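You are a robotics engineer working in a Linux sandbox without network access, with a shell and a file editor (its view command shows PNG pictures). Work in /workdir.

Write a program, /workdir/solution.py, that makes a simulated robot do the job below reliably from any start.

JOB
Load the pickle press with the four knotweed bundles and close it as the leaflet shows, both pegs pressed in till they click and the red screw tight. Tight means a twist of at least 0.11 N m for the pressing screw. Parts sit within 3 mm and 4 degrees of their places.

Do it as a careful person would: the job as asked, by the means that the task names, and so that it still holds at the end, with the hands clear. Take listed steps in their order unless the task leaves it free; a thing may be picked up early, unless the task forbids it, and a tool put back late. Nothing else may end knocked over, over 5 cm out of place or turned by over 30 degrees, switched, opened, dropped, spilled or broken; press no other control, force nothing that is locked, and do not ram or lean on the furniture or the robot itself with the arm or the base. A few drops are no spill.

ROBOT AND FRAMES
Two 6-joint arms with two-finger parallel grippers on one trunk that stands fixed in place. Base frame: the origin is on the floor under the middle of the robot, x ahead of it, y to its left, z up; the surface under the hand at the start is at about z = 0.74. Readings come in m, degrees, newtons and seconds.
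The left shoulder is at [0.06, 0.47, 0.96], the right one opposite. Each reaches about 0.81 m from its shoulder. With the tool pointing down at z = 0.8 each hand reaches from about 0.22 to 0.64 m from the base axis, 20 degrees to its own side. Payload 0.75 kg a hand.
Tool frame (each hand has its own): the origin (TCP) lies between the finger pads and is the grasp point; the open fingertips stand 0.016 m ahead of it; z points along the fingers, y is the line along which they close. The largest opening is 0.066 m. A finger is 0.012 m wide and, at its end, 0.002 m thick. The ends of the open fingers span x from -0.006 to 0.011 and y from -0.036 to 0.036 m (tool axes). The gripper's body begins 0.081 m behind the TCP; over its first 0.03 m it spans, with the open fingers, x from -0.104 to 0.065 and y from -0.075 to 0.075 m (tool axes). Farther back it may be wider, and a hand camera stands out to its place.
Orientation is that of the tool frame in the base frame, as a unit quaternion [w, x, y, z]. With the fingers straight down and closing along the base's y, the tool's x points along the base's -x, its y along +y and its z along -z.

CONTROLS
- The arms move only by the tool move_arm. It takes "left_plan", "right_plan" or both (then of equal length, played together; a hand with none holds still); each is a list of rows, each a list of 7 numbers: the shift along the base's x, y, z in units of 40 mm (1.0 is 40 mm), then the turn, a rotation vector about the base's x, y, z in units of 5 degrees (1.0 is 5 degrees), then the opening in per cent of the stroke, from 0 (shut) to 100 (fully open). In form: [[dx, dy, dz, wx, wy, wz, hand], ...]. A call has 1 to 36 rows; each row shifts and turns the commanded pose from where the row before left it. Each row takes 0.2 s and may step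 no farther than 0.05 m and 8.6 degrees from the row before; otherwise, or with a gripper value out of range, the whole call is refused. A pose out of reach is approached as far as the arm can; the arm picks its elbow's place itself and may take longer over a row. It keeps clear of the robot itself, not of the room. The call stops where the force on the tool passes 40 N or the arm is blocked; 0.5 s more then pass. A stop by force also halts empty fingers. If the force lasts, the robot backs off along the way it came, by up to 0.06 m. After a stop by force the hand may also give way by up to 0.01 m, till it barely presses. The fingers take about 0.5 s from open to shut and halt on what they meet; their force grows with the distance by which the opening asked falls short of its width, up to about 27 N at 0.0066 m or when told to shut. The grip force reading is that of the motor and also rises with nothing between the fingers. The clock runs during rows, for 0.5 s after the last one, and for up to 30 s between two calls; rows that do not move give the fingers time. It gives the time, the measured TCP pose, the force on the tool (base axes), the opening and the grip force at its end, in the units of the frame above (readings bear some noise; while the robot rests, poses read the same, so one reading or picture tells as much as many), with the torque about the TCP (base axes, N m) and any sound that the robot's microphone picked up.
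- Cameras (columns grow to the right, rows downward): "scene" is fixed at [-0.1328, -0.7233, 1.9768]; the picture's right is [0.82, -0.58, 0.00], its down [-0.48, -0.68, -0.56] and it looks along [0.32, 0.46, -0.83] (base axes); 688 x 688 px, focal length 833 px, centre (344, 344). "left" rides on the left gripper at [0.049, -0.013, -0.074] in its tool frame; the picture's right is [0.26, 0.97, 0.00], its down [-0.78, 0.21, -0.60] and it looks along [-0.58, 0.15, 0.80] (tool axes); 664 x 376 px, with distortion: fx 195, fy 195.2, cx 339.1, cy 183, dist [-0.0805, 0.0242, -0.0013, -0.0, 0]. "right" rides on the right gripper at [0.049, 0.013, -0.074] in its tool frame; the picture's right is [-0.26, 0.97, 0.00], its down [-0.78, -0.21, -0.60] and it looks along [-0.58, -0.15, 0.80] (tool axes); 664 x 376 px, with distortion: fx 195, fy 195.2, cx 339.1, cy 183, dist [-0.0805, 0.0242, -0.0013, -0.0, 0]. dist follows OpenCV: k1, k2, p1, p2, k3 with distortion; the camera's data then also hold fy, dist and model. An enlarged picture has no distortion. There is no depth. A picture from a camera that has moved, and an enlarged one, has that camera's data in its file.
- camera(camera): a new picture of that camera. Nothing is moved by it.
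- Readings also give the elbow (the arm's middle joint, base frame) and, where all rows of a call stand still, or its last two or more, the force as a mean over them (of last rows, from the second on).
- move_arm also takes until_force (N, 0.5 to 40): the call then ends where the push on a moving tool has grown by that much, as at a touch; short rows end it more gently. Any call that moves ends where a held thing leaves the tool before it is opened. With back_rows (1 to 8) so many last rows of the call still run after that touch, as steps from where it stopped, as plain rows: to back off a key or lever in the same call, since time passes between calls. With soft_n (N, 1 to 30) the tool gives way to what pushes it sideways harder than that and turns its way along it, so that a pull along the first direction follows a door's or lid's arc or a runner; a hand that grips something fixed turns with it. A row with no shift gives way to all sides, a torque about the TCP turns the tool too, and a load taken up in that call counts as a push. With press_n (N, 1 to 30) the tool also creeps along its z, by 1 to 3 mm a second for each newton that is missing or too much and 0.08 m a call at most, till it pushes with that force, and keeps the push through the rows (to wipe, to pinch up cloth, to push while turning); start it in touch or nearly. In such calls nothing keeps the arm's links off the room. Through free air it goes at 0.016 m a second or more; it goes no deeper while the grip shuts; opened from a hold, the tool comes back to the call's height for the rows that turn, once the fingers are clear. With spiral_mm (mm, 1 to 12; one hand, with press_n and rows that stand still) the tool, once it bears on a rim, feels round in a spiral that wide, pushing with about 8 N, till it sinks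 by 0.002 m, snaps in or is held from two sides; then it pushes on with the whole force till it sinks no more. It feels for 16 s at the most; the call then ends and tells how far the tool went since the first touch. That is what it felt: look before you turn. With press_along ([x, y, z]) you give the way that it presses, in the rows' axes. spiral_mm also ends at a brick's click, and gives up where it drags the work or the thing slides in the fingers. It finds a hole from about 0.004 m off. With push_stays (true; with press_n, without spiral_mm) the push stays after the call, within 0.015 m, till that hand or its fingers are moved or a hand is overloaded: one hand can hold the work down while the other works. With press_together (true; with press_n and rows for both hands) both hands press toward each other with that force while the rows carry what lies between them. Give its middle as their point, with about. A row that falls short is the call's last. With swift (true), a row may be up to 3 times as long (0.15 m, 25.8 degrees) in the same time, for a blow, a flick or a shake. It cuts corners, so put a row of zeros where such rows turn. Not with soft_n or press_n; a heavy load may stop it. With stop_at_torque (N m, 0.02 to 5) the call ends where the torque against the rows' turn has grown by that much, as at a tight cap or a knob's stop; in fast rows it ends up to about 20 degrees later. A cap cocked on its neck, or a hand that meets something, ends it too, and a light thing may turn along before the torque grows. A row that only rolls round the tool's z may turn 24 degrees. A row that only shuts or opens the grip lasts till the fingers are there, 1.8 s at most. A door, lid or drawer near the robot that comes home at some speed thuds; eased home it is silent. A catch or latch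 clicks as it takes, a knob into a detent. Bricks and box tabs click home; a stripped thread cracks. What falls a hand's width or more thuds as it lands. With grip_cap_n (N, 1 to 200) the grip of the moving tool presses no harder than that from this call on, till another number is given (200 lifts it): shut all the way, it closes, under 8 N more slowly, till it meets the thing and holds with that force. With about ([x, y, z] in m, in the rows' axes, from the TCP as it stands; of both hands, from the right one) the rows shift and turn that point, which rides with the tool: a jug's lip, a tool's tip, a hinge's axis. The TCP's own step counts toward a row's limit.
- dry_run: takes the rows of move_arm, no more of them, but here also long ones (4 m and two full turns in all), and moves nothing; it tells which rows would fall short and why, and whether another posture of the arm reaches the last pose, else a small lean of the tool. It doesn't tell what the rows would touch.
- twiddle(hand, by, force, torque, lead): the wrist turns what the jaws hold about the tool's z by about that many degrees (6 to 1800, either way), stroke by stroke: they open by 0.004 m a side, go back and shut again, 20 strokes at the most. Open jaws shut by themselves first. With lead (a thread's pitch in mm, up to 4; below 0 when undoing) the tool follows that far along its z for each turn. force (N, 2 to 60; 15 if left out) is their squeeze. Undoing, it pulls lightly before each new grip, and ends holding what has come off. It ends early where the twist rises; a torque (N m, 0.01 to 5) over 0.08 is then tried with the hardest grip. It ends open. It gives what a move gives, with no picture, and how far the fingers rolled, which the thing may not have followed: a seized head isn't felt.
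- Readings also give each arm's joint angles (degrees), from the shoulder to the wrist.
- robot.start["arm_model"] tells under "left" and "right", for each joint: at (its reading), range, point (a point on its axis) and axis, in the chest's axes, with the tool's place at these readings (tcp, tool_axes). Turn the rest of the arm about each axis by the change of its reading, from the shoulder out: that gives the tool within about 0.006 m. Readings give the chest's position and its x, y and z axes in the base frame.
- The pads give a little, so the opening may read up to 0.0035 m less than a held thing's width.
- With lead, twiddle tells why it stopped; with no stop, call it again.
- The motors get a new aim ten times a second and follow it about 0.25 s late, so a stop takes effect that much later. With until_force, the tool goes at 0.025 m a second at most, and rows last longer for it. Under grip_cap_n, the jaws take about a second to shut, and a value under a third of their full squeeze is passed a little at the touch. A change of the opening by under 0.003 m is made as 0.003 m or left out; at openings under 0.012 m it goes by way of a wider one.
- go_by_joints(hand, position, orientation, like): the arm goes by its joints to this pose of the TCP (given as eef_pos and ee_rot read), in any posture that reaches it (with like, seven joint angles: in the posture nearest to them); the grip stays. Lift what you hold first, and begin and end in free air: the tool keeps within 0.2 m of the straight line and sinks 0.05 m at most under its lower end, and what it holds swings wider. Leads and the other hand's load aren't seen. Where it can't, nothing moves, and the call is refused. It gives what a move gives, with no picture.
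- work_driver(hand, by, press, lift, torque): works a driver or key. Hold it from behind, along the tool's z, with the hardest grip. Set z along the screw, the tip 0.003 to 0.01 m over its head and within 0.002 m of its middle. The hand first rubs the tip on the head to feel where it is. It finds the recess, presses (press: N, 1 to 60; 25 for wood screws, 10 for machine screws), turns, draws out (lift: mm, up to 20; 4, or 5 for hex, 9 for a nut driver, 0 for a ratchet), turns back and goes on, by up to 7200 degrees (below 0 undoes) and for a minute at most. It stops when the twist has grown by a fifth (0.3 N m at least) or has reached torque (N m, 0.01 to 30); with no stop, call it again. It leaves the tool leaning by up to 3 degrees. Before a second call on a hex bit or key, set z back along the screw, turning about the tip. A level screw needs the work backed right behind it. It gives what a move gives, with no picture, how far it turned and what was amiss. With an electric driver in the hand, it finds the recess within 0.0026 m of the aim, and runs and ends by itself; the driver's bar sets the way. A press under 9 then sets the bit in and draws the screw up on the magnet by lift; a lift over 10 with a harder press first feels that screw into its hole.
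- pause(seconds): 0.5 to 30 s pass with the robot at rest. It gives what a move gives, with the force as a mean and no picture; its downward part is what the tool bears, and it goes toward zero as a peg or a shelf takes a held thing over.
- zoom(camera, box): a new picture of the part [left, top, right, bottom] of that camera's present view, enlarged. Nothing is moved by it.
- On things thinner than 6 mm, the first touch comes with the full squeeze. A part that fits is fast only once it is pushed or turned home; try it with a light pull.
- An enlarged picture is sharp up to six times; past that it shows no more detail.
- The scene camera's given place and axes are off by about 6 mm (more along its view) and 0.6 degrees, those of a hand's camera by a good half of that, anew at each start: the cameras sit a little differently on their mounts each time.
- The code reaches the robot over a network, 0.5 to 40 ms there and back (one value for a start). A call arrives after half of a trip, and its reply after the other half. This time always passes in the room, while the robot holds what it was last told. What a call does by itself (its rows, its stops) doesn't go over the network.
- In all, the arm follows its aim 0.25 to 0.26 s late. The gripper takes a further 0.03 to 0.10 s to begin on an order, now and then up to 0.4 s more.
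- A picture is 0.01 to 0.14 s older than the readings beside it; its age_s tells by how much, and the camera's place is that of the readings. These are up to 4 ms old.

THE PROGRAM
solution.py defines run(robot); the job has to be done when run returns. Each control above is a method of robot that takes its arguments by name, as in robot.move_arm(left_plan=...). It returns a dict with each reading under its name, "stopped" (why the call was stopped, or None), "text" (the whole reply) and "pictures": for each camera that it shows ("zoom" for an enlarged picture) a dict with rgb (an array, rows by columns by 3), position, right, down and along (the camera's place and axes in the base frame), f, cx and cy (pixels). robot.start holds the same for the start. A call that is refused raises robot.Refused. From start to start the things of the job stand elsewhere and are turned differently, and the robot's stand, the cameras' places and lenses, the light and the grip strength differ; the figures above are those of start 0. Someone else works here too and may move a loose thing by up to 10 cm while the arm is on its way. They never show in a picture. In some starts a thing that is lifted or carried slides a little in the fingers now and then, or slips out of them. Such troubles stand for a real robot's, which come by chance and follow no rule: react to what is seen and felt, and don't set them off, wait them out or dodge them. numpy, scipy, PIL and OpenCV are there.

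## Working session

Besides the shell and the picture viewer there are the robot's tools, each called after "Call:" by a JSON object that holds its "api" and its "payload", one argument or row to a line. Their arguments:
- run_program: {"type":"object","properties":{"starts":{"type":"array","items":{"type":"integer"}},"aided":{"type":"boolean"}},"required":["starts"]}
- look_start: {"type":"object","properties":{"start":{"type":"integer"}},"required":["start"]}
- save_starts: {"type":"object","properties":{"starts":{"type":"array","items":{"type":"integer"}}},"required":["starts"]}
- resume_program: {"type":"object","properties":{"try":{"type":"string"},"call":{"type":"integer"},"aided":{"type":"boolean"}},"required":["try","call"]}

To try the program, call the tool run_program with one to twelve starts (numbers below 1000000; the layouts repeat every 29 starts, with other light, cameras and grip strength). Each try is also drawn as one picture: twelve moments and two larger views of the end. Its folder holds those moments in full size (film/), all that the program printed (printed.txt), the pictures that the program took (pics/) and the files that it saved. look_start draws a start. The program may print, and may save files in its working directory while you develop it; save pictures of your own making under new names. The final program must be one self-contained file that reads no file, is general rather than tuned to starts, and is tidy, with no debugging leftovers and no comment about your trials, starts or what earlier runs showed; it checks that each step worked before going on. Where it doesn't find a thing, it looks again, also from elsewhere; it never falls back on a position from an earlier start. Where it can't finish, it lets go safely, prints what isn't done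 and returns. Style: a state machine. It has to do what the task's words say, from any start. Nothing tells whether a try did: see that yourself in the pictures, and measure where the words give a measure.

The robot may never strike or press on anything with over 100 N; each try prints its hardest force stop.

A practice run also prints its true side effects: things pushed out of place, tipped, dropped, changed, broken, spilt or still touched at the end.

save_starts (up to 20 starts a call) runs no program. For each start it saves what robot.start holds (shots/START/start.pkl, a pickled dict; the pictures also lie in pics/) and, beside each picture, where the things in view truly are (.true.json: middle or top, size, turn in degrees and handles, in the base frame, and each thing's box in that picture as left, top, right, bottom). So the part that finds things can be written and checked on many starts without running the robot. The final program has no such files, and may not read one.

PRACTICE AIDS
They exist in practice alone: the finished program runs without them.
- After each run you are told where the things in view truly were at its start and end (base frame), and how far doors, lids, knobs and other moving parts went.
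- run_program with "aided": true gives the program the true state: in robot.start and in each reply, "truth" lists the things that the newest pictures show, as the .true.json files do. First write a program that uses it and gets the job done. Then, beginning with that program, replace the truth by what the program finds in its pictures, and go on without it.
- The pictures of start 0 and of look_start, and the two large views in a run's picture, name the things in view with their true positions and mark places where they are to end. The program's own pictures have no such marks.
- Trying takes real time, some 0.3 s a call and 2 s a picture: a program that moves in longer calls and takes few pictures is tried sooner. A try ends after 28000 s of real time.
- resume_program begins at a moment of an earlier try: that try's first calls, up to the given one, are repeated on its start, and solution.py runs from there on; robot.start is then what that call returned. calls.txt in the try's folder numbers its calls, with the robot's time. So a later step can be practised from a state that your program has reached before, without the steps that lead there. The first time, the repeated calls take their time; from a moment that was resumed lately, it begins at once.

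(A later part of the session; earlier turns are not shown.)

```bash
cd /workdir; cat src/c_vision.py src/d_arm.py
```

```text
# ---------------------------------------------------------------- pictures

def camera_pose(picture):
    axes = np.column_stack([picture["right"], picture["down"], picture["along"]])
    left, _, right = np.linalg.svd(axes)
    return pose(left @ right, picture["position"])


def cross2(a, b):
    return a[..., 0] * b[..., 1] - a[..., 1] * b[..., 0]


class View:
    """A picture without distortion, and the pose of its camera."""

    NEAR = 0.008

    def __init__(self, rgb, focal, centre, camera):
        self.rgb, self.focal, self.centre, self.camera = rgb, focal, np.asarray(centre, float), camera
        self.size = np.array(rgb.shape[1::-1])
        self.log = np.log(cv2.GaussianBlur(rgb.astype(np.float32), (0, 0), 0.8) + 12)
        self.hidden = np.zeros(rgb.shape[:2], np.uint8)
        self.blockers = []

    @classmethod
    def of(cls, picture, camera):
        return cls(picture["rgb"], picture["f"], (picture["cx"] - 0.5, picture["cy"] - 0.5), camera)

    def coarser(self, focal):
        """This view scaled down so that its focal length is at most the given one."""
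        if focal >= self.focal:
            return self
        scale = focal / self.focal
        rgb = cv2.resize(self.rgb, None, fx=scale, fy=scale, interpolation=cv2.INTER_AREA)
        return View(rgb, focal, (self.centre + 0.5) * scale - 0.5, self.camera)

    def pixels(self, seen):
        """Pixels of points given in the camera's frame."""
        return seen[..., :2] / np.maximum(seen[..., 2:], 1e-4) * self.focal + self.centre

    def project(self, points):
        return self.pixels(apply(inverse(self.camera), points))

    def inside(self, pixels, border=0):
        return ((pixels >= border) & (pixels <= self.size - 1 - border)).all(-1)

    def hull(self, seen):
        """Corners of the outline of a convex piece, in the camera's frame."""
        front, behind = seen[seen[:, 2] >= self.NEAR], seen[seen[:, 2] < self.NEAR]
        if len(front) == 0:
            return None
        if len(behind):
            share = (front[:, None, 2:] - self.NEAR) / (front[:, None, 2:] - behind[None, :, 2:])
            seen = np.vstack([front, (front[:, None] + share * (behind[None] - front[:, None])).reshape(-1, 3)])
        return seen[cv2.convexHull(self.pixels(seen).astype(np.float32), returnPoints=False)[:, 0]]

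    def cover(self, solids, at):
        """The mask of what these pieces cover."""
        mask = np.zeros_like(self.hidden)
        for piece in solids:
            corners = self.hull(apply(inverse(self.camera) @ at, piece))
            if corners is not None:
                fixed = np.round(np.clip(self.pixels(corners), -1e5, 1e5) * 8).astype(np.int32)
                cv2.fillConvexPoly(mask, fixed, 1, shift=3)
        return mask

    def hide(self, solids, at):
        self.hidden |= cv2.dilate(self.cover(solids, at), np.ones((5, 5), np.uint8))

    def blocked(self, points):
        """Which points lie behind one of the blockers, given as (pose, boxes)."""
        hit = np.zeros(len(points), bool)
        for at, boxes in self.blockers:
            eye = apply(inverse(at), self.camera[:3, 3])
            rays = (apply(inverse(at), points) - eye)[:, None, None] + 1e-9
            shares = (boxes - eye) / rays
            enter, leave = shares.min(2).max(2), shares.max(2).min(2)
            hit |= ((enter < leave) & (leave > 0) & (enter < 1 - 2 * MM / norm(rays[:, 0]))).any(1)
        return hit

    def _walk(self, corners, spacing, stride):
        """Points along a hull, no closer than spacing (pixels) and stride (m), with their outward normals."""
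        ends = np.roll(corners, -1, 0)
        steps = self.pixels(ends) - self.pixels(corners)
        counts = np.minimum(norm(steps) / spacing, norm(ends - corners) / stride) + 1e-9
        starts = np.r_[0, np.cumsum(counts)]
        at = np.arange(0.5, starts[-1])
        i = np.searchsorted(starts, at, "right") - 1
        share = (at - starts[i]) / counts[i]
        return corners[i] + share[:, None] * (ends[i] - corners[i]), unit(steps[i, ::-1] * [1, -1])

    def outline(self, shape, at, spacing=4.0, whole=False):
        """Visible points of a thing's outline (camera frame), their normals, and which are on holes."""
        relative = inverse(self.camera) @ at
        hulls = [h for h in (self.hull(apply(relative, piece)) for piece in shape.solids) if h is not None]
        stride = 0.7 * spacing * norm(relative[:3, 3]) / self.focal
        parts = [np.zeros((0, 6))]
        for corners in hulls:
            seen, normals = self._walk(corners, spacing, stride)
            outside = self.pixels(seen) + 1.5 * normals
            keep = np.ones(len(seen), bool)
            for other in hulls:
                if other is not corners:
                    polygon = self.pixels(other)
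                    keep &= (cross2(np.roll(polygon, -1, 0) - polygon, outside[:, None] - polygon) < 0).any(1)
            parts.append(np.column_stack([seen, normals, np.zeros(len(seen))])[keep])
        for hole in shape.holes:
            seen = apply(relative, hole)
            if relative[:3, 2] @ unit(seen.mean(0)) < -0.3 and seen[:, 2].min() > self.NEAR:
                seen, normals = self._walk(self.hull(seen), spacing / 2, stride / 2)
                parts.append(np.column_stack([seen, -normals, np.ones(len(seen))]))
        rows = np.vstack(parts)
        if not whole and len(rows):
            rows = rows[self.inside(self.pixels(rows[:, :3]), 4)]
            x, y = np.round(self.pixels(rows[:, :3])).astype(int).T
            rows = rows[self.hidden[y, x] == 0]
            rows = rows[~self.blocked(apply(self.camera, rows[:, :3]))]
        return rows[:, :3], rows[:, 3:5], rows[:, 5] > 0

    def edges(self, tones, seen, normals, on_hole, reach):
        """Offset along each normal of the likeliest step down in one of the tones, and that step's strength."""
        steps = np.arange(-int(reach) - 3, int(reach) + 4, dtype=np.float32)
        line = self.pixels(seen)[:, None] + steps[None, :, None] * normals[:, None]
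        sideways = np.column_stack([-normals[:, 1], normals[:, 0]])[:, None]
        profile = 0
        for side in (-1, 1, 0):
            grid = (line + side * sideways).astype(np.float32)
            profile = profile + cv2.remap(self.log, grid, None, cv2.INTER_LINEAR, borderMode=cv2.BORDER_REPLICATE) / 3
        change = profile[:, :-2] - profile[:, 2:]
        fall = np.where(on_hole[:, None], change @ WHITE, (change @ np.transpose(tones)).max(-1))
        before, here, after, steps = fall[:, :-2], fall[:, 1:-1], fall[:, 2:], steps[2:-2]
        peak = (here >= before) & (here > after)
        peak &= cv2.remap(self.hidden, grid, None, cv2.INTER_NEAREST)[:, 2:-2] == 0
        merit = peak * np.sqrt(np.clip(here, 0, 0.3)) * np.exp(-0.5 * (steps / (0.8 * reach + 1)) ** 2)
        best = (np.arange(len(seen)), merit.argmax(1))
        bend = np.minimum(before - 2 * here + after, -1e-9)[best]
        offsets = steps[best[1]] + np.clip(0.5 * (before - after)[best] / bend, -0.5, 0.5)
        return offsets, np.where(merit[best] > 0, here[best], 0)

    def gradients(self, seen, normals, pivot):
        """How far each outline point moves along its normal for a twist of the thing about pivot."""
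        depth = seen[:, 2:]
        push = self.focal / depth * np.column_stack([normals, -(normals * seen[:, :2]).sum(1) / depth[:, 0]])
        push = push @ self.camera[:3, :3].T
        return np.column_stack([push, np.cross(apply(self.camera, seen) - pivot, push)])

    def colour(self, shape, at):
        """Log colours of the pixels that a thing covers."""
        mask = cv2.erode(self.cover(shape.solids, at), np.ones((3, 3), np.uint8))
        return self.log[(mask > 0) & (self.hidden == 0)]


class Fit:
    """A thing's outline laid on the edges in a view, starting from a guess near its expected pose.

    twist: from the expected pose to the one found; covariance: of that twist
    match: share of the visible outline that lies on edges; shown: share of the outline that is visible
    """

    REACHES = (12, 8, 5, 3, 2, 2)
    FAINT = 0.03
    INDEPENDENT_POINTS = 40

    def __init__(self, view, shape, expected, prior, guess=None):
        self.view, self.twist = view, np.zeros(6) if guess is None else twist_to(expected, guess)
        self.covariance, self.match, self.shown, self.surprise = prior, 0.0, 0.0, 0.0
        self.pose = nudged(expected, self.twist)
        stiffness = np.linalg.inv(prior)
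        for reach in self.REACHES:
            seen, normals, on_hole = view.outline(shape, self.pose)
            if len(seen) < 8:
                return
            slopes = view.gradients(seen, normals, self.pose[:3, 3])
            offsets, strengths = view.edges(shape.tones, seen, normals, on_hole, reach)
            trust = np.clip(strengths / 0.12, 0, 1) * (strengths > self.FAINT)
            trust *= min(0.5, self.INDEPENDENT_POINTS / len(offsets))
            step = np.zeros(6)
            for scale in reach / np.array([1, 2, 3, 4, 4]):
                weights = trust / (1 + ((offsets - slopes @ step) / max(scale, 1.0)) ** 2) ** 2
                information = slopes.T @ (slopes * weights[:, None]) + stiffness
                step = np.linalg.solve(information, slopes.T @ (weights * offsets) - stiffness @ self.twist)
            self.pose = nudged(self.pose, step)
            self.twist = twist_to(expected, self.pose)
        self.covariance = np.linalg.inv(information)
        self.match = np.mean((strengths > self.FAINT) & (abs(offsets - slopes @ step) < 1.5))
        self.shown = len(offsets) / max(len(view.outline(shape, self.pose, whole=True)[0]), 1)
        self.surprise = np.sqrt(self.twist @ stiffness @ self.twist)

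    @classmethod
    def best(cls, view, shape, expected, prior, guesses=(None,)):
        fits = [cls(view, guise, expected, prior, guess) for guise in shape.guises for guess in guesses]
        return max(fits, key=lambda fit: fit.match - 0.01 * fit.surprise)


class Sweep:
    """Scores a shape's outline against a view's edges at every place of a lattice on a plane."""

    DIRECTIONS = 24
    UNSEEN = 0.2

    def __init__(self, view, shape, step, distance):
        self.view, self.shape, self.step = view, shape, step
        self.scale = min(1.0, 1.5 * distance / (step * view.focal))
        size = np.maximum(np.round(view.size * self.scale).astype(int), 8)
        self.scale = size / view.size
        tone = cv2.resize(view.log, size, interpolation=cv2.INTER_AREA) @ np.float32(shape.tones[0])
        tone = cv2.GaussianBlur(tone, (0, 0), 0.8)
        dx, dy = cv2.Sobel(tone, -1, 1, 0) / 4, cv2.Sobel(tone, -1, 0, 1) / 4
        strength = np.hypot(dx, dy) + 0.04
        hidden = cv2.resize(view.hidden * 255, size, interpolation=cv2.INTER_AREA) > 0
        self.answers = []
        for angle in np.arange(self.DIRECTIONS) * 2 * np.pi / self.DIRECTIONS:
            answer = (np.maximum(-(dx * np.cos(angle) + dy * np.sin(angle)) / strength, 0) ** 3).astype(np.float32)
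            answer[hidden] = self.UNSEEN
            self.answers.append(answer)

    def scores(self, at, axes, cells, points):
        """Mean answer for the pose shifted by -cells..cells steps along each of two axes."""
        view, size = self.view, 2 * cells + 1
        extent = np.ptp(view.project(apply(at, self.shape.points)), axis=0).sum()
        seen, normals, on_hole = view.outline(self.shape, at, np.clip(extent / points, 1, 50), whole=True)
        seen, normals = seen[~on_hole], normals[~on_hole]
        total = np.zeros((size, size), np.float32)
        if len(seen) == 0:
            return total
        pick = np.linspace(0, len(seen) - 1, min(points, len(seen))).astype(int)
        centre = (view.centre + 0.5) * self.scale - 0.5
        lens = np.array([[view.focal * self.scale[0], 0, centre[0]],
                         [0, view.focal * self.scale[1], centre[1]], [0, 0, 1]])
        strides = lens @ view.camera[:3, :3].T @ np.transpose(axes) * self.step
        corners = seen[pick] @ lens.T - cells * strides.sum(1)
        kinds = np.round(np.arctan2(normals[pick, 1], normals[pick, 0]) / (2 * np.pi) * self.DIRECTIONS).astype(int)
        for corner, kind in zip(corners, kinds % self.DIRECTIONS):
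            total += cv2.warpPerspective(self.answers[kind], np.column_stack([strides, corner]), (size, size),
                                         flags=cv2.INTER_LINEAR | cv2.WARP_INVERSE_MAP, borderValue=self.UNSEEN)
        return total / len(pick)

    def peaks(self, poses, axes, span, count=1, points=48):
        """The best (score, pose) at separate places within span of any of the poses."""
        cells = int(np.ceil(span / self.step))
        scores = np.array([self.scores(at, axes, cells, points) for at in poses])
        best, found = scores.max(0), []
        for _ in range(count):
            row, column = np.unravel_index(best.argmax(), best.shape)
            offset = (np.array([column, row]) - cells) * self.step @ np.array(axes)
            found.append((best[row, column], moved(poses[scores[:, row, column].argmax()], offset)))
            cv2.circle(best, (int(column), int(row)), int(np.ceil(0.015 / self.step)), 0, -1)
        return found


# ---------------------------------------------------------------- arms

class Setback(Exception):
    """A step did not go as planned."""


class Arm:
    """One arm. Postures are (waist, upper arm's rise, elbow bend, forearm roll, wrist pitch, wrist roll) in degrees.

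    All poses here are in terms of the arm's readings. Its joints stick, so each is aimed past its
    goal by the band of its friction, on the side towards which it moves.
    """

    UPPER_ARM, FOREARM, HAND = 0.3059, 0.300, 0.1997
    OPEN = 0.066
    LOWEST = np.array([-170, 14, 22, -165, 14, -170])
    HIGHEST = np.array([170, 170, 158, 165, 120, 170])
    BANDS = np.array([0.15, 0.65, 0.35, 0.15, 0.2, 0.2])
    LEAST_TRAVEL = np.array([0.35, 0.5, 0.5, 0.5, 0.5, 0.5])

    def __init__(self, robot, side):
        self.robot, self.side = robot, side
        self.shoulder = np.add(robot.start["chest position"], robot.start["arm_model"][side]["point"][1])
        self.trim, self.heard = np.zeros(6), ""
        self.note(robot.start)
        self.opening, self.trouble = self.width, None
        self._restart()

    def postures(self, poses):
        """Postures for tool poses; not a number where a pose is out of reach."""
        across, along = poses[..., :3, 0], poses[..., :3, 2]
        wrist = poses[..., :3, 3] - self.HAND * along - self.shoulder
        reach, upper, fore = norm(wrist), self.UPPER_ARM, self.FOREARM
        with np.errstate(invalid="ignore"):
            rise = np.arcsin(wrist[..., 2] / reach)
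            up = rise + np.arccos((reach ** 2 + upper ** 2 - fore ** 2) / (2 * reach * upper))
            down = rise - np.arccos((reach ** 2 + fore ** 2 - upper ** 2) / (2 * reach * fore))
        waist = np.arctan2(wrist[..., 1], wrist[..., 0])
        ahead, left, above = self._forearm_axes(waist, down)
        roll = np.arctan2((along * left).sum(-1), -(along * above).sum(-1))
        pitch = np.arccos(np.clip((along * ahead).sum(-1), -1, 1))
        hinge = np.cos(roll)[..., None] * left + np.sin(roll)[..., None] * above
        twist = np.arctan2((across * hinge).sum(-1), -(across * np.cross(along, hinge)).sum(-1))
        return np.degrees(np.stack([waist, up, up - down, roll, pitch, twist], -1))

    @staticmethod
    def _forearm_axes(waist, rise):
        ahead = np.stack([np.cos(rise) * np.cos(waist), np.cos(rise) * np.sin(waist), np.sin(rise)], -1)
        left = np.stack([-np.sin(waist), np.cos(waist), 0 * waist], -1)
        return ahead, left, np.cross(ahead, left)

    def joints(self, postures):
        """Places of the elbow and the wrist."""
        waist, up, bend = np.moveaxis(np.radians(postures)[..., :3], -1, 0)
        elbow = self.shoulder + self.UPPER_ARM * self._forearm_axes(waist, up)[0]
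        return elbow, elbow + self.FOREARM * self._forearm_axes(waist, up - bend)[0]

    def poses(self, postures):
        waist, up, bend, roll, pitch, twist = np.moveaxis(np.radians(postures), -1, 0)
        ahead, left, above = self._forearm_axes(waist, up - bend)
        roll, pitch, twist = roll[..., None], pitch[..., None], twist[..., None]
        hinge = np.cos(roll) * left + np.sin(roll) * above
        along = np.cos(pitch) * ahead + np.sin(pitch) * np.cross(hinge, ahead)
        across = np.sin(twist) * hinge - np.cos(twist) * np.cross(along, hinge)
        out = np.zeros(np.shape(waist) + (4, 4))
        out[..., :3, :] = np.stack([across, np.cross(along, across), along,
                                    self.joints(postures)[1] + self.HAND * along], -1)
        out[..., 3, 3] = 1
        return out

    def slack(self, postures):
        """Degrees left to the nearest joint limit; negative where a posture is not to be had."""
        return np.nan_to_num(np.minimum(postures - self.LOWEST, self.HIGHEST - postures).min(-1), nan=-99)

    def note(self, reply):
        w, x, y, z = reply[self.side + "_ee_rot"]
        self.tool = pose(Rotation.from_quat([x, y, z, w]).as_matrix(), reply[self.side + "_eef_pos"])
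        self.posture = self.postures(self.tool)
        self.width = reply[self.side + "_width"]
        self.force = np.array(reply[self.side + "_ft_force"])
        self.moment = np.array(reply[self.side + "_moment"])
        self.heard += str(reply.get("heard") or "")
        self.reply = reply

    def _restart(self):
        self.commanded, self.aim, self.goal = self.tool, self.posture, self.posture
        self.sides = np.zeros(6)

    def resync(self):
        """Make the present pose the one asked for, after the robot has changed that by itself."""
        self._restart()
        turned_by = np.roll(Rotation.from_matrix(self.tool[:3, :3]).as_quat(), 1)
        with suppress(self.robot.Refused):
            self.note(self.robot.go_by_joints(hand=self.side, position=self.tool[:3, 3].tolist(),
                                              orientation=turned_by.tolist(),
                                              like=self.reply[self.side + "_joint angles"]))

    def _row(self, target):
        """The row from the commanded pose to target, in the steps to which the robot rounds."""
        step = twist_to(self.commanded, target)
        metres, degrees = np.round(step[:3], 4), np.round(np.degrees(step[3:]), 1)
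        self.commanded = nudged(self.commanded, np.r_[metres, np.radians(degrees)])
        return [*(metres / 0.04).tolist(), *(degrees / 5).tolist(),
                float(np.clip(100 * self.opening / self.OPEN, 0, 100))]

    def _play(self, rows, **guards):
        for first in range(0, len(rows), 36):
            self.note(self.robot.move_arm(**{self.side + "_plan": rows[first:first + 36]}, **guards))
            self.trouble = self.reply["stopped"] or ("out of reach" if "out of reach" in self.reply["text"] else None)
            if self.trouble or "press_n" in guards:
                self.resync()
            if self.trouble:
                return False
        return True

    def follow(self, path, pace=0.03, **guards):
        """Go through postures, at most pace metres a row. Tells whether it got through unstopped."""
        aims = [self.aim]
        for posture in path:
            self.sides = np.where(abs(posture - self.goal) > 0.03, np.sign(posture - self.goal), self.sides)
            self.goal = np.array(posture)
            aim = self.goal + self.trim + self.sides * self.BANDS
            between = self.poses(np.linspace(aims[-1], aim, 9))
            distance, angle = 8 * np.max([gap(a, b) for a, b in zip(between, between[1:])], axis=0)
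            count = int(max(distance / pace, angle / 6, abs(aim - aims[-1]).max() / 8)) + 1
            aims += list(np.linspace(aims[-1], aim, count + 1)[1:])
        self.aim = aims[-1]
        return self._play([self._row(target) for target in self.poses(np.array(aims[1:]))], **guards)

    def straight(self, start, target, step=0.015):
        """Postures along a straight line, slowing down towards its end."""
        distance, angle = gap(start, target)
        count = int(max(distance / step, angle / 4)) + 1
        shares = np.r_[np.arange(1, count), count - np.array([0.5, 0.2, 0.05, 0, 0])] / count
        path = self.postures(np.array([blend(start, target, share) for share in shares]))
        if self.slack(path).min() < -5:
            raise Setback(f"the {self.side} arm cannot follow the way")
        return list(path)

    def line(self, target, **guards):
        return self.follow(self.straight(self.poses(self.goal), target), **guards)

    def stroke(self, start, target, **guards):
        """Go to start and from there straight to target, with every joint freed from where it stuck."""
        way = self.postures(start) - self.postures(target)
        wind_up = np.where(way < -0.05, -1, 1) * np.maximum(self.LEAST_TRAVEL - abs(way), 0)
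        lead_in = self.straight(self.poses(self.goal), start)[:-5] + [self.postures(start) + wind_up] * 2
        return self.follow(lead_in + self.straight(start, target), **guards)

    def settle(self, start, target, within=0.7 * MM, tries=5):
        """Repeat a stroke through free air, trimming its aim till the readings agree with the target."""
        for attempt in range(tries):
            if not self.stroke(start, target):
                return False
            if norm(self.lag() * [1, 1, 0.5]) < within and gap(self.tool, target)[1] < 1:
                break
            self.trim = np.clip(self.trim + (self.goal - self.posture) * (0.6 if attempt else 1.0), -3, 3)
        return True

    def feel(self, way, force, radius):
        """Press along a way, feeling round in a spiral (radius in mm) for a place to sink in."""
        self._play([self._row(self.commanded)] * 2, press_n=force, spiral_mm=radius, press_along=way.tolist())

    def twist(self, axis, degrees, advance, torque):
        """Turn about and advance (m) along an axis, given as a pose, in one go. Tells whether the torque was met."""
        start = inverse(axis) @ self.commanded
        shares = np.linspace(0, 1, int(np.ceil(degrees / 5)) + 1)[1:]
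        self._play([self._row(axis @ moved(spin(UP, share * degrees), share * advance * UP) @ start)
                    for share in shares], stop_at_torque=torque)
        self.resync()
        if self.trouble and "torque" not in self.trouble:
            raise Setback(f"the {self.side} arm was held back: {self.trouble}")
        return bool(self.trouble)

    def lag(self):
        """How far the tool is held back from the pose last asked for."""
        return self.poses(self.goal)[:3, 3] - self.tool[:3, 3]

    def grip(self, opening):
        self.opening = min(opening, self.OPEN)
        self._play([self._row(self.commanded)] * 2)
        return self.width
```

```bash
cd /workdir; cat src/e_map.py src/f_eyes.py
```

```text
# ---------------------------------------------------------------- cameras and the map of the table

class Thing:
    """Something on the table. Its pose is relative to its carrier (a hand or another thing) if it has one."""

    def __init__(self, name, shape):
        self.name, self.shape = name, shape
        self.carrier, self.local = None, None
        self.last_seen, self.misses = None, []

    @property
    def pose(self):
        return self.local if self.carrier is None else self.carrier.pose @ self.local

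    @property
    def known(self):
        return self.local is not None and (self.carrier is None or self.carrier.known)

    @property
    def root(self):
        """The hand or loose thing with which it moves."""
        return self if self.carrier is None else getattr(self.carrier, "root", self.carrier)


class Camera:
    """A camera whose readings are off by `local`: a turn about, and a shift of, the frame that it rides on."""

    known, carrier = True, None

    def __init__(self, robot, name, read):
        self.robot, self.name, self.read = robot, name, read
        self.lens = robot.start["pictures"][name]
        self.size = np.array(self.lens["rgb"].shape[1::-1])
        self.rated_mount = self.mount = inverse(read) @ camera_pose(self.lens)
        self.local = np.eye(4)

    def true(self, read):
        return pose(self.local[:3, :3] @ read[:3, :3], read[:3, 3] + self.local[:3, 3])

    def as_read(self, poses):
        out = moved(poses, -self.local[:3, 3])
        out[..., :3, :3] = self.local[:3, :3].T @ out[..., :3, :3]
        return out

    @property
    def pose(self):
        return self.true(self.read)

    def drift(self):
        """Covariance by which its error may have changed since this was last asked."""
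        return np.zeros((6, 6))

    def box_around(self, points):
        """The part of the plain picture that shows these points, or None."""
        seen = apply(inverse(self.pose @ self.mount), points)
        rays = seen[:, :2] / np.maximum(seen[:, 2:], 0.01)
        square = np.minimum((rays ** 2).sum(1, keepdims=True), 3.0)
        first, second = self.lens.get("dist", (0, 0))[:2]
        pixels = rays * (1 + first * square + second * square ** 2) * self.lens["f"] + (self.lens["cx"], self.lens["cy"])
        low, high = np.clip(pixels.min(0) - 3, 0, self.size), np.clip(pixels.max(0) + 3, 0, self.size)
        if (high - low).min() < 6:
            return None
        half = np.maximum(high - low, self.size / 6) / 2
        middle = np.clip((low + high) / 2, half, self.size - half)
        return np.r_[middle - half, middle + half]

    def view(self, box=None):
        box = np.r_[0, 0, self.size] if box is None else box
        picture = self.robot.zoom(camera=self.name, box=[int(round(side)) for side in box])["pictures"]["zoom"]
        self.read = camera_pose(picture) @ inverse(self.rated_mount)
        return View.of(picture, self.pose @ self.mount)

    def wide_view(self):
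        """The whole view at twice the plain picture's sharpness, pieced together from its quarters."""
        half = self.size // 2
        quarters = [self.view(np.r_[half * (i, j), half * (i + 1, j + 1)]) for j in (0, 1) for i in (0, 1)]
        whole = self.view()
        focal, centre, size = 2 * whole.focal, 2 * whole.centre + 0.5, 2 * whole.size
        rgb = cv2.resize(whole.rgb, size, interpolation=cv2.INTER_CUBIC)
        for part in quarters:
            scale = focal / part.focal
            placing = np.column_stack([scale * np.eye(2), centre - scale * part.centre])
            cv2.warpAffine(part.rgb, placing, size, rgb, cv2.INTER_LINEAR, cv2.BORDER_TRANSPARENT)
        return View(rgb, focal, centre, whole.camera)

    def mask(self, view, held=False):
        """Hide from a view what the robot itself covers."""


class Hand(Camera):
    """An arm's gripper with its camera. Its pose is that of the tool."""

    def __init__(self, robot, side):
        self.arm = Arm(robot, side)
        super().__init__(robot, side, self.arm.tool)
        self.load, self.grasp = None, None
        self.last_posture = self.arm.posture

    @property
    def read(self):
        return self.arm.tool

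    @read.setter
    def read(self, tool):
        self.arm.tool, self.arm.posture = tool, self.arm.postures(tool)

    def drift(self):
        change = np.nan_to_num(norm((self.arm.posture - self.last_posture) * [1, 1, 1, 1, 1, 0.4]))
        self.last_posture = self.arm.posture
        return spread(min(0.07 * change, 6.0), min(0.016 * change, 1.4))

    def load_points(self):
        """Points on what it holds, in the tool frame."""
        return apply(self.load.local, self.load.shape.skin) if self.load else np.zeros((0, 3))

    def obstacles(self, tool):
        """The shapes and poses of the hand, its forearm and its load when the tool is at a pose."""
        elbow, wrist = self.arm.joints(self.arm.postures(self.as_read(tool)))
        found = [(hand_shape(self.arm.width), tool)]
        if np.isfinite(elbow).all():
            found.append((FOREARM, pose(align(X, elbow - wrist), wrist)))
        return found + ([(self.load.shape, tool @ self.load.local)] if self.load else [])

    def mask(self, view, held=False):
        view.hide(fingers(self.arm.width, margin=0.7) + finger_roots(self.arm.width), self.pose)
        if self.load and not held:
            shape = self.load.shape
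            view.hide([grown(piece, min(0.025 * shape.radius, 2 * MM)) for piece in shape.solids], self.load.pose)

    def calibrate(self):
        """Find where the camera really sits on the hand from the outline of the fingers."""
        tool, doubt, worst = np.eye(4), spread(3.5, 0.35), 1.0
        for opening in (Arm.OPEN, 0.03):
            width = self.arm.grip(opening)
            tips = Shape(-WHITE, fingers(width, (0, 30)))
            view = self.view(self.box_around(apply(self.pose, block(20, 500 * width + 20, (-14, 24)))))
            view.camera = self.rated_mount
            heights = [shift(z=z) for z in range(-9, 10)]
            guess = Sweep(view, tips, 0.7 * MM, 0.1).peaks(heights, (X, Y), 10 * MM, points=90)[0][1]
            guess = guess if opening == Arm.OPEN else tool
            view.hide(fingers(width, (29, 64), 1.5), guess)
            fit = Fit(view, tips, tool, doubt, guess)
            tool, doubt, worst = fit.pose, fit.covariance, min(worst, fit.match)
        self.mount = inverse(tool) @ self.rated_mount
        return worst > 0.65


class Map:
    """Keeps the things' poses and the cameras' errors in step with one another (a Kalman filter).

    Each has six numbers in the state: the twist by which its local pose may be off, in its carrier's axes.
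    """

    def __init__(self, cameras, things):
        self.slots = {item: slice(6 * i, 6 * i + 6) for i, item in enumerate([*cameras, *things])}
        self.covariance = np.zeros((6 * len(self.slots),) * 2)
        for camera in cameras:
            self.loosen(camera, spread(6, 3.5) if isinstance(camera, Hand) else spread(9, 0.7))

    @staticmethod
    def _axes(carrier):
        return np.eye(6) if carrier is None else np.kron(np.eye(2), carrier.pose[:3, :3])

    def loosen(self, item, covariance):
        axes = self._axes(item.carrier)
        self.covariance[self.slots[item], self.slots[item]] += axes.T @ covariance @ axes

    def _riding(self, item, point):
        """How the state moves a frame at point that is fixed to item."""
        rows = np.zeros((6, len(self.covariance)))
        while item is not None:
            lever = np.eye(6)
            lever[:3, 3:] = np.cross(np.eye(3), point - item.pose[:3, 3]).T
            rows[:, self.slots[item]] = lever @ self._axes(item.carrier)
            item = item.carrier
        return rows

    def enter(self, thing, at, covariance, beside=None, carrier=None):
        """Put a thing on the map, loose or with a carrier; beside names what its pose was reckoned from."""
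        slot = self.slots[thing]
        rows = self._axes(carrier).T @ (self._riding(beside, at[:3, 3]) - self._riding(carrier, at[:3, 3]))
        shared = rows @ self.covariance
        own = shared @ rows.T
        self.covariance[slot], self.covariance[:, slot] = shared, shared.T
        self.covariance[slot, slot] = own
        thing.carrier, thing.local = carrier, at if carrier is None else inverse(carrier.pose) @ at
        self.loosen(thing, covariance)

    @staticmethod
    def forget(thing):
        thing.last_seen, thing.carrier, thing.local = thing.pose, None, None

    def height_doubt(self, camera):
        """What a camera's error adds to the covariance of a guess that a thing lies flat at some height."""
        self.loosen(camera, camera.drift())
        own = self.covariance[self.slots[camera], self.slots[camera]]
        return np.diag(np.diag(own) * [0, 0, 2, 1, 1, 0])

    def doubt(self, camera, thing):
        """Covariance of a thing's pose as seen from a camera, and the rows that give it."""
        for item in (camera, thing.root):
            if isinstance(item, Hand):
                self.loosen(item, item.drift())
        point = thing.pose[:3, 3]
        rows = self._riding(thing, point) - self._riding(camera, point)
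        ray = point - (camera.pose @ camera.mount)[:3, 3]
        flaws = spread(0.15 + 1.0 * norm(ray), 0.3)
        flaws[:3, :3] += np.outer(ray, ray) * (0.003 + 0.4 * MM / thing.shape.radius) ** 2
        return rows @ self.covariance @ rows.T + flaws, rows

    def absorb(self, fit, prior, rows):
        gain = self.covariance @ rows.T @ np.linalg.inv(prior)
        change = gain @ fit.twist
        self.covariance -= gain @ (prior - fit.covariance) @ gain.T
        self.covariance = (self.covariance + self.covariance.T) / 2
        for item, slot in self.slots.items():
            if item.local is not None:
                item.local = nudged(item.local, change[slot])


# ---------------------------------------------------------------- finding things

WORK_AREA = np.array([[0.16, -0.68], [0.86, 0.72]])
BOARDS = (BUNDLE_BOARD, PRESS_BOARD)


def looks_like(view, shape, at):
    """Whether the colours within an outline are those of the shape, as against the surroundings."""
    inner = view.colour(shape, at)
    if len(inner) < 20:
        return False
    if shape in (GRID, PLATE):
        light = inner.mean(1)
        slotted = np.mean(light < np.percentile(light, 80) - 0.3) > 0.12
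        return slotted == (shape is GRID)
    return True


class Eyes:
    """Takes pictures of things and keeps the map up to date."""

    def __init__(self, cameras, things):
        self.cameras, self.things = cameras, things
        self.map = Map(cameras, things)

    def support(self, points):
        """Height of the table or board under each point."""
        heights = np.full(len(points), TABLE)
        for board in self.things:
            if board.shape in BOARDS and board.known:
                over = (abs(apply(inverse(board.pose), points)[:, :2]) < board.shape.boxes[0, 1, :2]).all(1)
                heights[over] = BOARD_TOP
        return heights

    def resting(self, shape, at, level=True):
        """The pose of a thing that lies about there, and the covariance of that guess."""
        heights = np.array([TABLE])
        if shape not in (*BOARDS, LEAFLET):
            heights = self.support(apply(at, grown(shape.points, 3 * MM)))
        at = moved(at, UP * (heights.mean() + shape.rest[2, 3] - at[2, 3]))
        lean = 6 if shape.radius < 0.06 else 2.5
        if level and np.ptp(heights) == 0:
            return at, spread((60, 60, 0.6), (0.4, 0.4, 30)) + spread(0, (0, 0, 7 * (shape is SCREW)), at)
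        return at, spread((60, 60, 5), (lean, lean, 30))

    def _clear(self, camera, view, thing):
        """Mark in a view what may stand in front of a thing."""
        camera.mask(view, held=thing.carrier is camera)
        view.blockers = [(other.pose, other.shape.opaque) for other in self.things
                         if other.known and other is not thing and other.shape not in BOARDS
                         and other.carrier is not camera]
        view.blockers += [(hand.pose, hand_shape(hand.arm.width).boxes) for hand in self.cameras
                          if isinstance(hand, Hand) and hand is not camera]
        return view

    def picture(self, camera, thing, poses, margin):
        """A close view that shows a thing at any of some poses and a margin (m) round it, or None."""
        points = apply(np.array(poses), thing.shape.bounds).reshape(-1, 1, 3)
        box = camera.box_around((points + margin * np.array([X, -X, Y, -Y])).reshape(-1, 3))
        if box is None:
            return None
        view = camera.view(box)
        distance = norm(poses[0][:3, 3] - view.camera[:3, 3])
        return self._clear(camera, view.coarser(distance / thing.shape.grain), thing)

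    @staticmethod
    def seek(view, shape, poses, span, axes=(X, Y)):
        """The pose that suits a view best, among some poses shifted by up to span along two axes."""
        distance = norm(poses[0][:3, 3] - view.camera[:3, 3])
        step = max(span / 12, 2 * distance / view.focal)
        return Sweep(view, shape.guises[0], step, distance).peaks(poses, axes, span)[0][1]

    def measure(self, camera, thing, expected, prior, span, swing):
        """Fit a thing in a close picture, seeking it within span (m) and swing (degrees) on the level."""
        count = int(np.radians(swing) * thing.shape.radius / max(span / 6, 2 * MM))
        poses = [turned(expected, UP, angle) for angle in np.linspace(-swing, swing, 2 * count + 3)[1:-1]]
        margin = max(span + 2 * MM, 8 * MM + 0.15 * thing.shape.radius if thing.carrier else 0)
        view = self.picture(camera, thing, poses, margin)
        return view and Fit.best(view, thing.shape, expected, prior, (None, self.seek(view, thing.shape, poses, span)))

    @staticmethod
    def convincing(fit, least=0.55):
        return (fit is not None and fit.match >= least + 0.8 * max(0.25 - fit.shown, 0)
                and fit.shown >= 0.06 and fit.surprise < 6)

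    def _displaced(self, view, thing):
        """Where in a view a thing seems to be that may have slid on its carrier, and how well that is known."""
        shape, at, frame = thing.shape, thing.pose, thing.carrier.pose
        if isinstance(thing.carrier, Hand):
            pinch = frame @ shift(2.6, 0, 10)
            yaws = range(-25, 26, 5) if shape in (PLATE, LID) else [0]
            poses = [pinch @ spin(Y, pitch) @ inverse(pinch) @ at @ spin(UP, yaw)
                     for pitch in range(-24, 25, 6) for yaw in yaws]
            guess = self.seek(view, shape, poses, 9 * MM, frame[:3, ::2].T[:2])
            return guess, spread((3, 0.7, 3), (1.5, 4, 1.5), frame) + spread(0, (0, 0, 3), guess)
        yaws = range(-90, 90, 6) if shape is SCREW else range(-9, 10, 3)
        return self.seek(view, shape, [turned(at, UP, yaw) for yaw in yaws], 8 * MM), spread(3, (3, 3, 4))

    def observe(self, camera, thing):
        """Look for a thing where the map has it, and correct the map. Tells whether it is there."""
        for _ in range(2):
            prior, rows = self.map.doubt(camera, thing)
            span = np.clip(3 * np.sqrt(np.linalg.eigvalsh(prior[:2, :2])[-1]), 3 * MM, 0.05)
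            swing = np.clip(3 * np.degrees(np.sqrt(prior[5, 5])), 1, 25)
            fit = self.measure(camera, thing, thing.pose, prior, span, swing)
            if fit and thing.carrier and (fit.match < 0.85 or fit.surprise > 4):
                guess, doubt = self._displaced(fit.view, thing)
                other = Fit.best(fit.view, thing.shape, guess, prior + doubt)
                if self.convincing(other) and other.match > fit.match + 0.15 - 0.2 * (fit.surprise > 4):
                    thing.local, fit = inverse(thing.carrier.pose) @ guess, other
                    self.map.loosen(thing, doubt)
                    prior, rows = self.map.doubt(camera, thing)
            if not self.convincing(fit):
                return False
            self.map.absorb(fit, prior, rows)
            if span < 0.4 * thing.shape.radius:
                break
        return True

    def pinpoint(self, hand, thing, point):
        """Bring a hand's camera into step with the part of a thing round a point. Tells whether that is there."""
        box = hand.box_around(point + block(24, 24, 12))
        if box is None:
            return False
        view = hand.view(box)
        ray = point - view.camera[:3, 3]
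        view = self._clear(hand, view.coarser(norm(ray) / (0.17 * MM)), thing)
        self.map.loosen(hand, spread((1.2, 1.2, 0.2), 0, pose(align(UP, ray))))
        prior, rows = self.map.doubt(hand, thing)
        self.lastfit = fit = Fit(view, thing.shape, thing.pose, prior)
        if fit.match > 0.6:
            self.map.absorb(fit, prior, rows)
        return fit.match > 0.6

    def shares(self, hand, tools, thing, at, blockers=()):
        """How much of a thing's outline at a pose a hand would see from each of some tool poses."""
        focal = hand.lens["f"] / 2.1
        view = View(np.zeros((*hand.size[::-1] // 2, 3), np.uint8), focal, hand.size / 4, hand.pose @ hand.mount)
        self._clear(hand, view, thing)
        view.blockers += [(place, shape.opaque) for shape, place in blockers]
        shares = []
        for tool in tools:
            view.camera = tool @ hand.mount
            shown, whole = (len(view.outline(thing.shape, at, 3, whole)[0]) for whole in (False, True))
            shares.append(min(shown / max(whole, 1), 0.85))
        return np.array(shares)

    def candidates(self, view, shape, area):
        """Likely poses (score, pose) of a shape lying within an area, the best first."""
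        eye = view.camera[:3, 3]
        cell = np.clip(0.3 * (eye[2] - TABLE), 0.06, 0.36)
        step = max(2 * MM, shape.radius / (36 if shape is TUB else 22))
        yaws = np.arange(0, shape.period, min(np.degrees(2 * step / shape.radius), 12))
        counts = np.ceil((area[1] - area[0]) / cell).astype(int)
        half = (area[1] - area[0]) / counts / 2
        sweeps, found = {}, []
        for index in np.ndindex(*counts):
            middle = np.r_[area[0] + (2 * np.array(index) + 1) * half, TABLE + 4 * MM]
            seen = apply(inverse(view.camera), middle)
            if seen[2] < 0.04 or not view.inside(view.pixels(seen), -cell * view.focal / seen[2] / 2):
                continue
            band = round(2 * np.log2(seen[2]))
            if band not in sweeps:
                sweeps[band] = Sweep(view, shape, step, 2 ** (band / 2))
            poses = [moved(spin(UP, yaw) @ shape.rest, middle) for yaw in yaws]
            found += sweeps[band].peaks(poses, (X, Y), half.max(), 4, 24 if shape.radius < 0.06 else 48)
        return sorted((peak for peak in found if peak[0] > 0.28), key=lambda peak: -peak[0])

    def _taken(self, shape, at):
        return any(other.known and other.shape is shape and box_distance(other.pose, shape.boxes, at[:3, 3]) < 3 * MM
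                   for other in self.things)

    def confirm(self, camera, thing, at):
        """Take a close look at a candidate, and put the thing on the map if that is what it is."""
        shape = thing.shape
        expected, prior = self.resting(shape, at)
        prior = prior + self.map.height_doubt(camera)
        fit = self.measure(camera, thing, expected, prior, 8 * MM + 0.08 * shape.radius, 15 if shape.radius < 0.06 else 4)
        if fit is None:
            return False
        options = [(fit.match + 0.1, fit, True)]
        for level, flip in [(False, 0)] + [(True, 180)] * (shape is PRESS_BOARD):
            expected, prior = self.resting(shape, turned(fit.pose, UP, flip), level)
            other = Fit.best(fit.view, shape, expected, prior + self.map.height_doubt(camera),
                             [turned(fit.pose, UP, flip)])
            options.append((other.match + 0.1 * level, other, level))
        _, best, level = max(options, key=lambda option: option[0])
        if not (self.convincing(best, 0.62) and best.shown > 0.4 and looks_like(fit.view, shape, best.pose)):
            return False
        if self._taken(shape, best.pose):
            return False
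        found = best.pose
        if shape.period == 180 and thing.last_seen is not None and found[:3, 0] @ thing.last_seen[:3, 0] < 0:
            found = found @ spin(UP, 180)
        flat = moved(spin(UP, yaw_of(found)) @ shape.rest, found[:3, 3])
        self.map.enter(thing, *self.resting(shape, flat, level))
        prior, rows = self.map.doubt(camera, thing)
        self.map.absorb(Fit.best(fit.view, shape, thing.pose, prior, [found]), prior, rows)
        return True

    def search(self, camera, things, area=WORK_AREA):
        """Look over an area for things whose places are not known. Tells whether all were found."""
        view = camera.wide_view()
        camera.mask(view)
        for shape in dict.fromkeys(thing.shape for thing in things):
            missing = [thing for thing in things if thing.shape is shape and not thing.known]
            for other in self.things:
                if missing and other.known and other.shape not in BOARDS:
                    view.hide(other.shape.solids if other.shape in (LEAFLET, BUNDLE) else other.shape.blocks, other.pose)
            tried = []
            for _, at in self.candidates(view, shape, area) if missing else []:
                spot = at[:3, 3]
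                if self._taken(shape, at) or any(norm(spot - other) < 0.015 for other in tried):
                    continue
                tried.append(spot)
                if self.confirm(camera, missing[0], at):
                    missing.pop(0)
                if not missing or len(tried) >= 10:
                    break
        return all(thing.known for thing in things)
```

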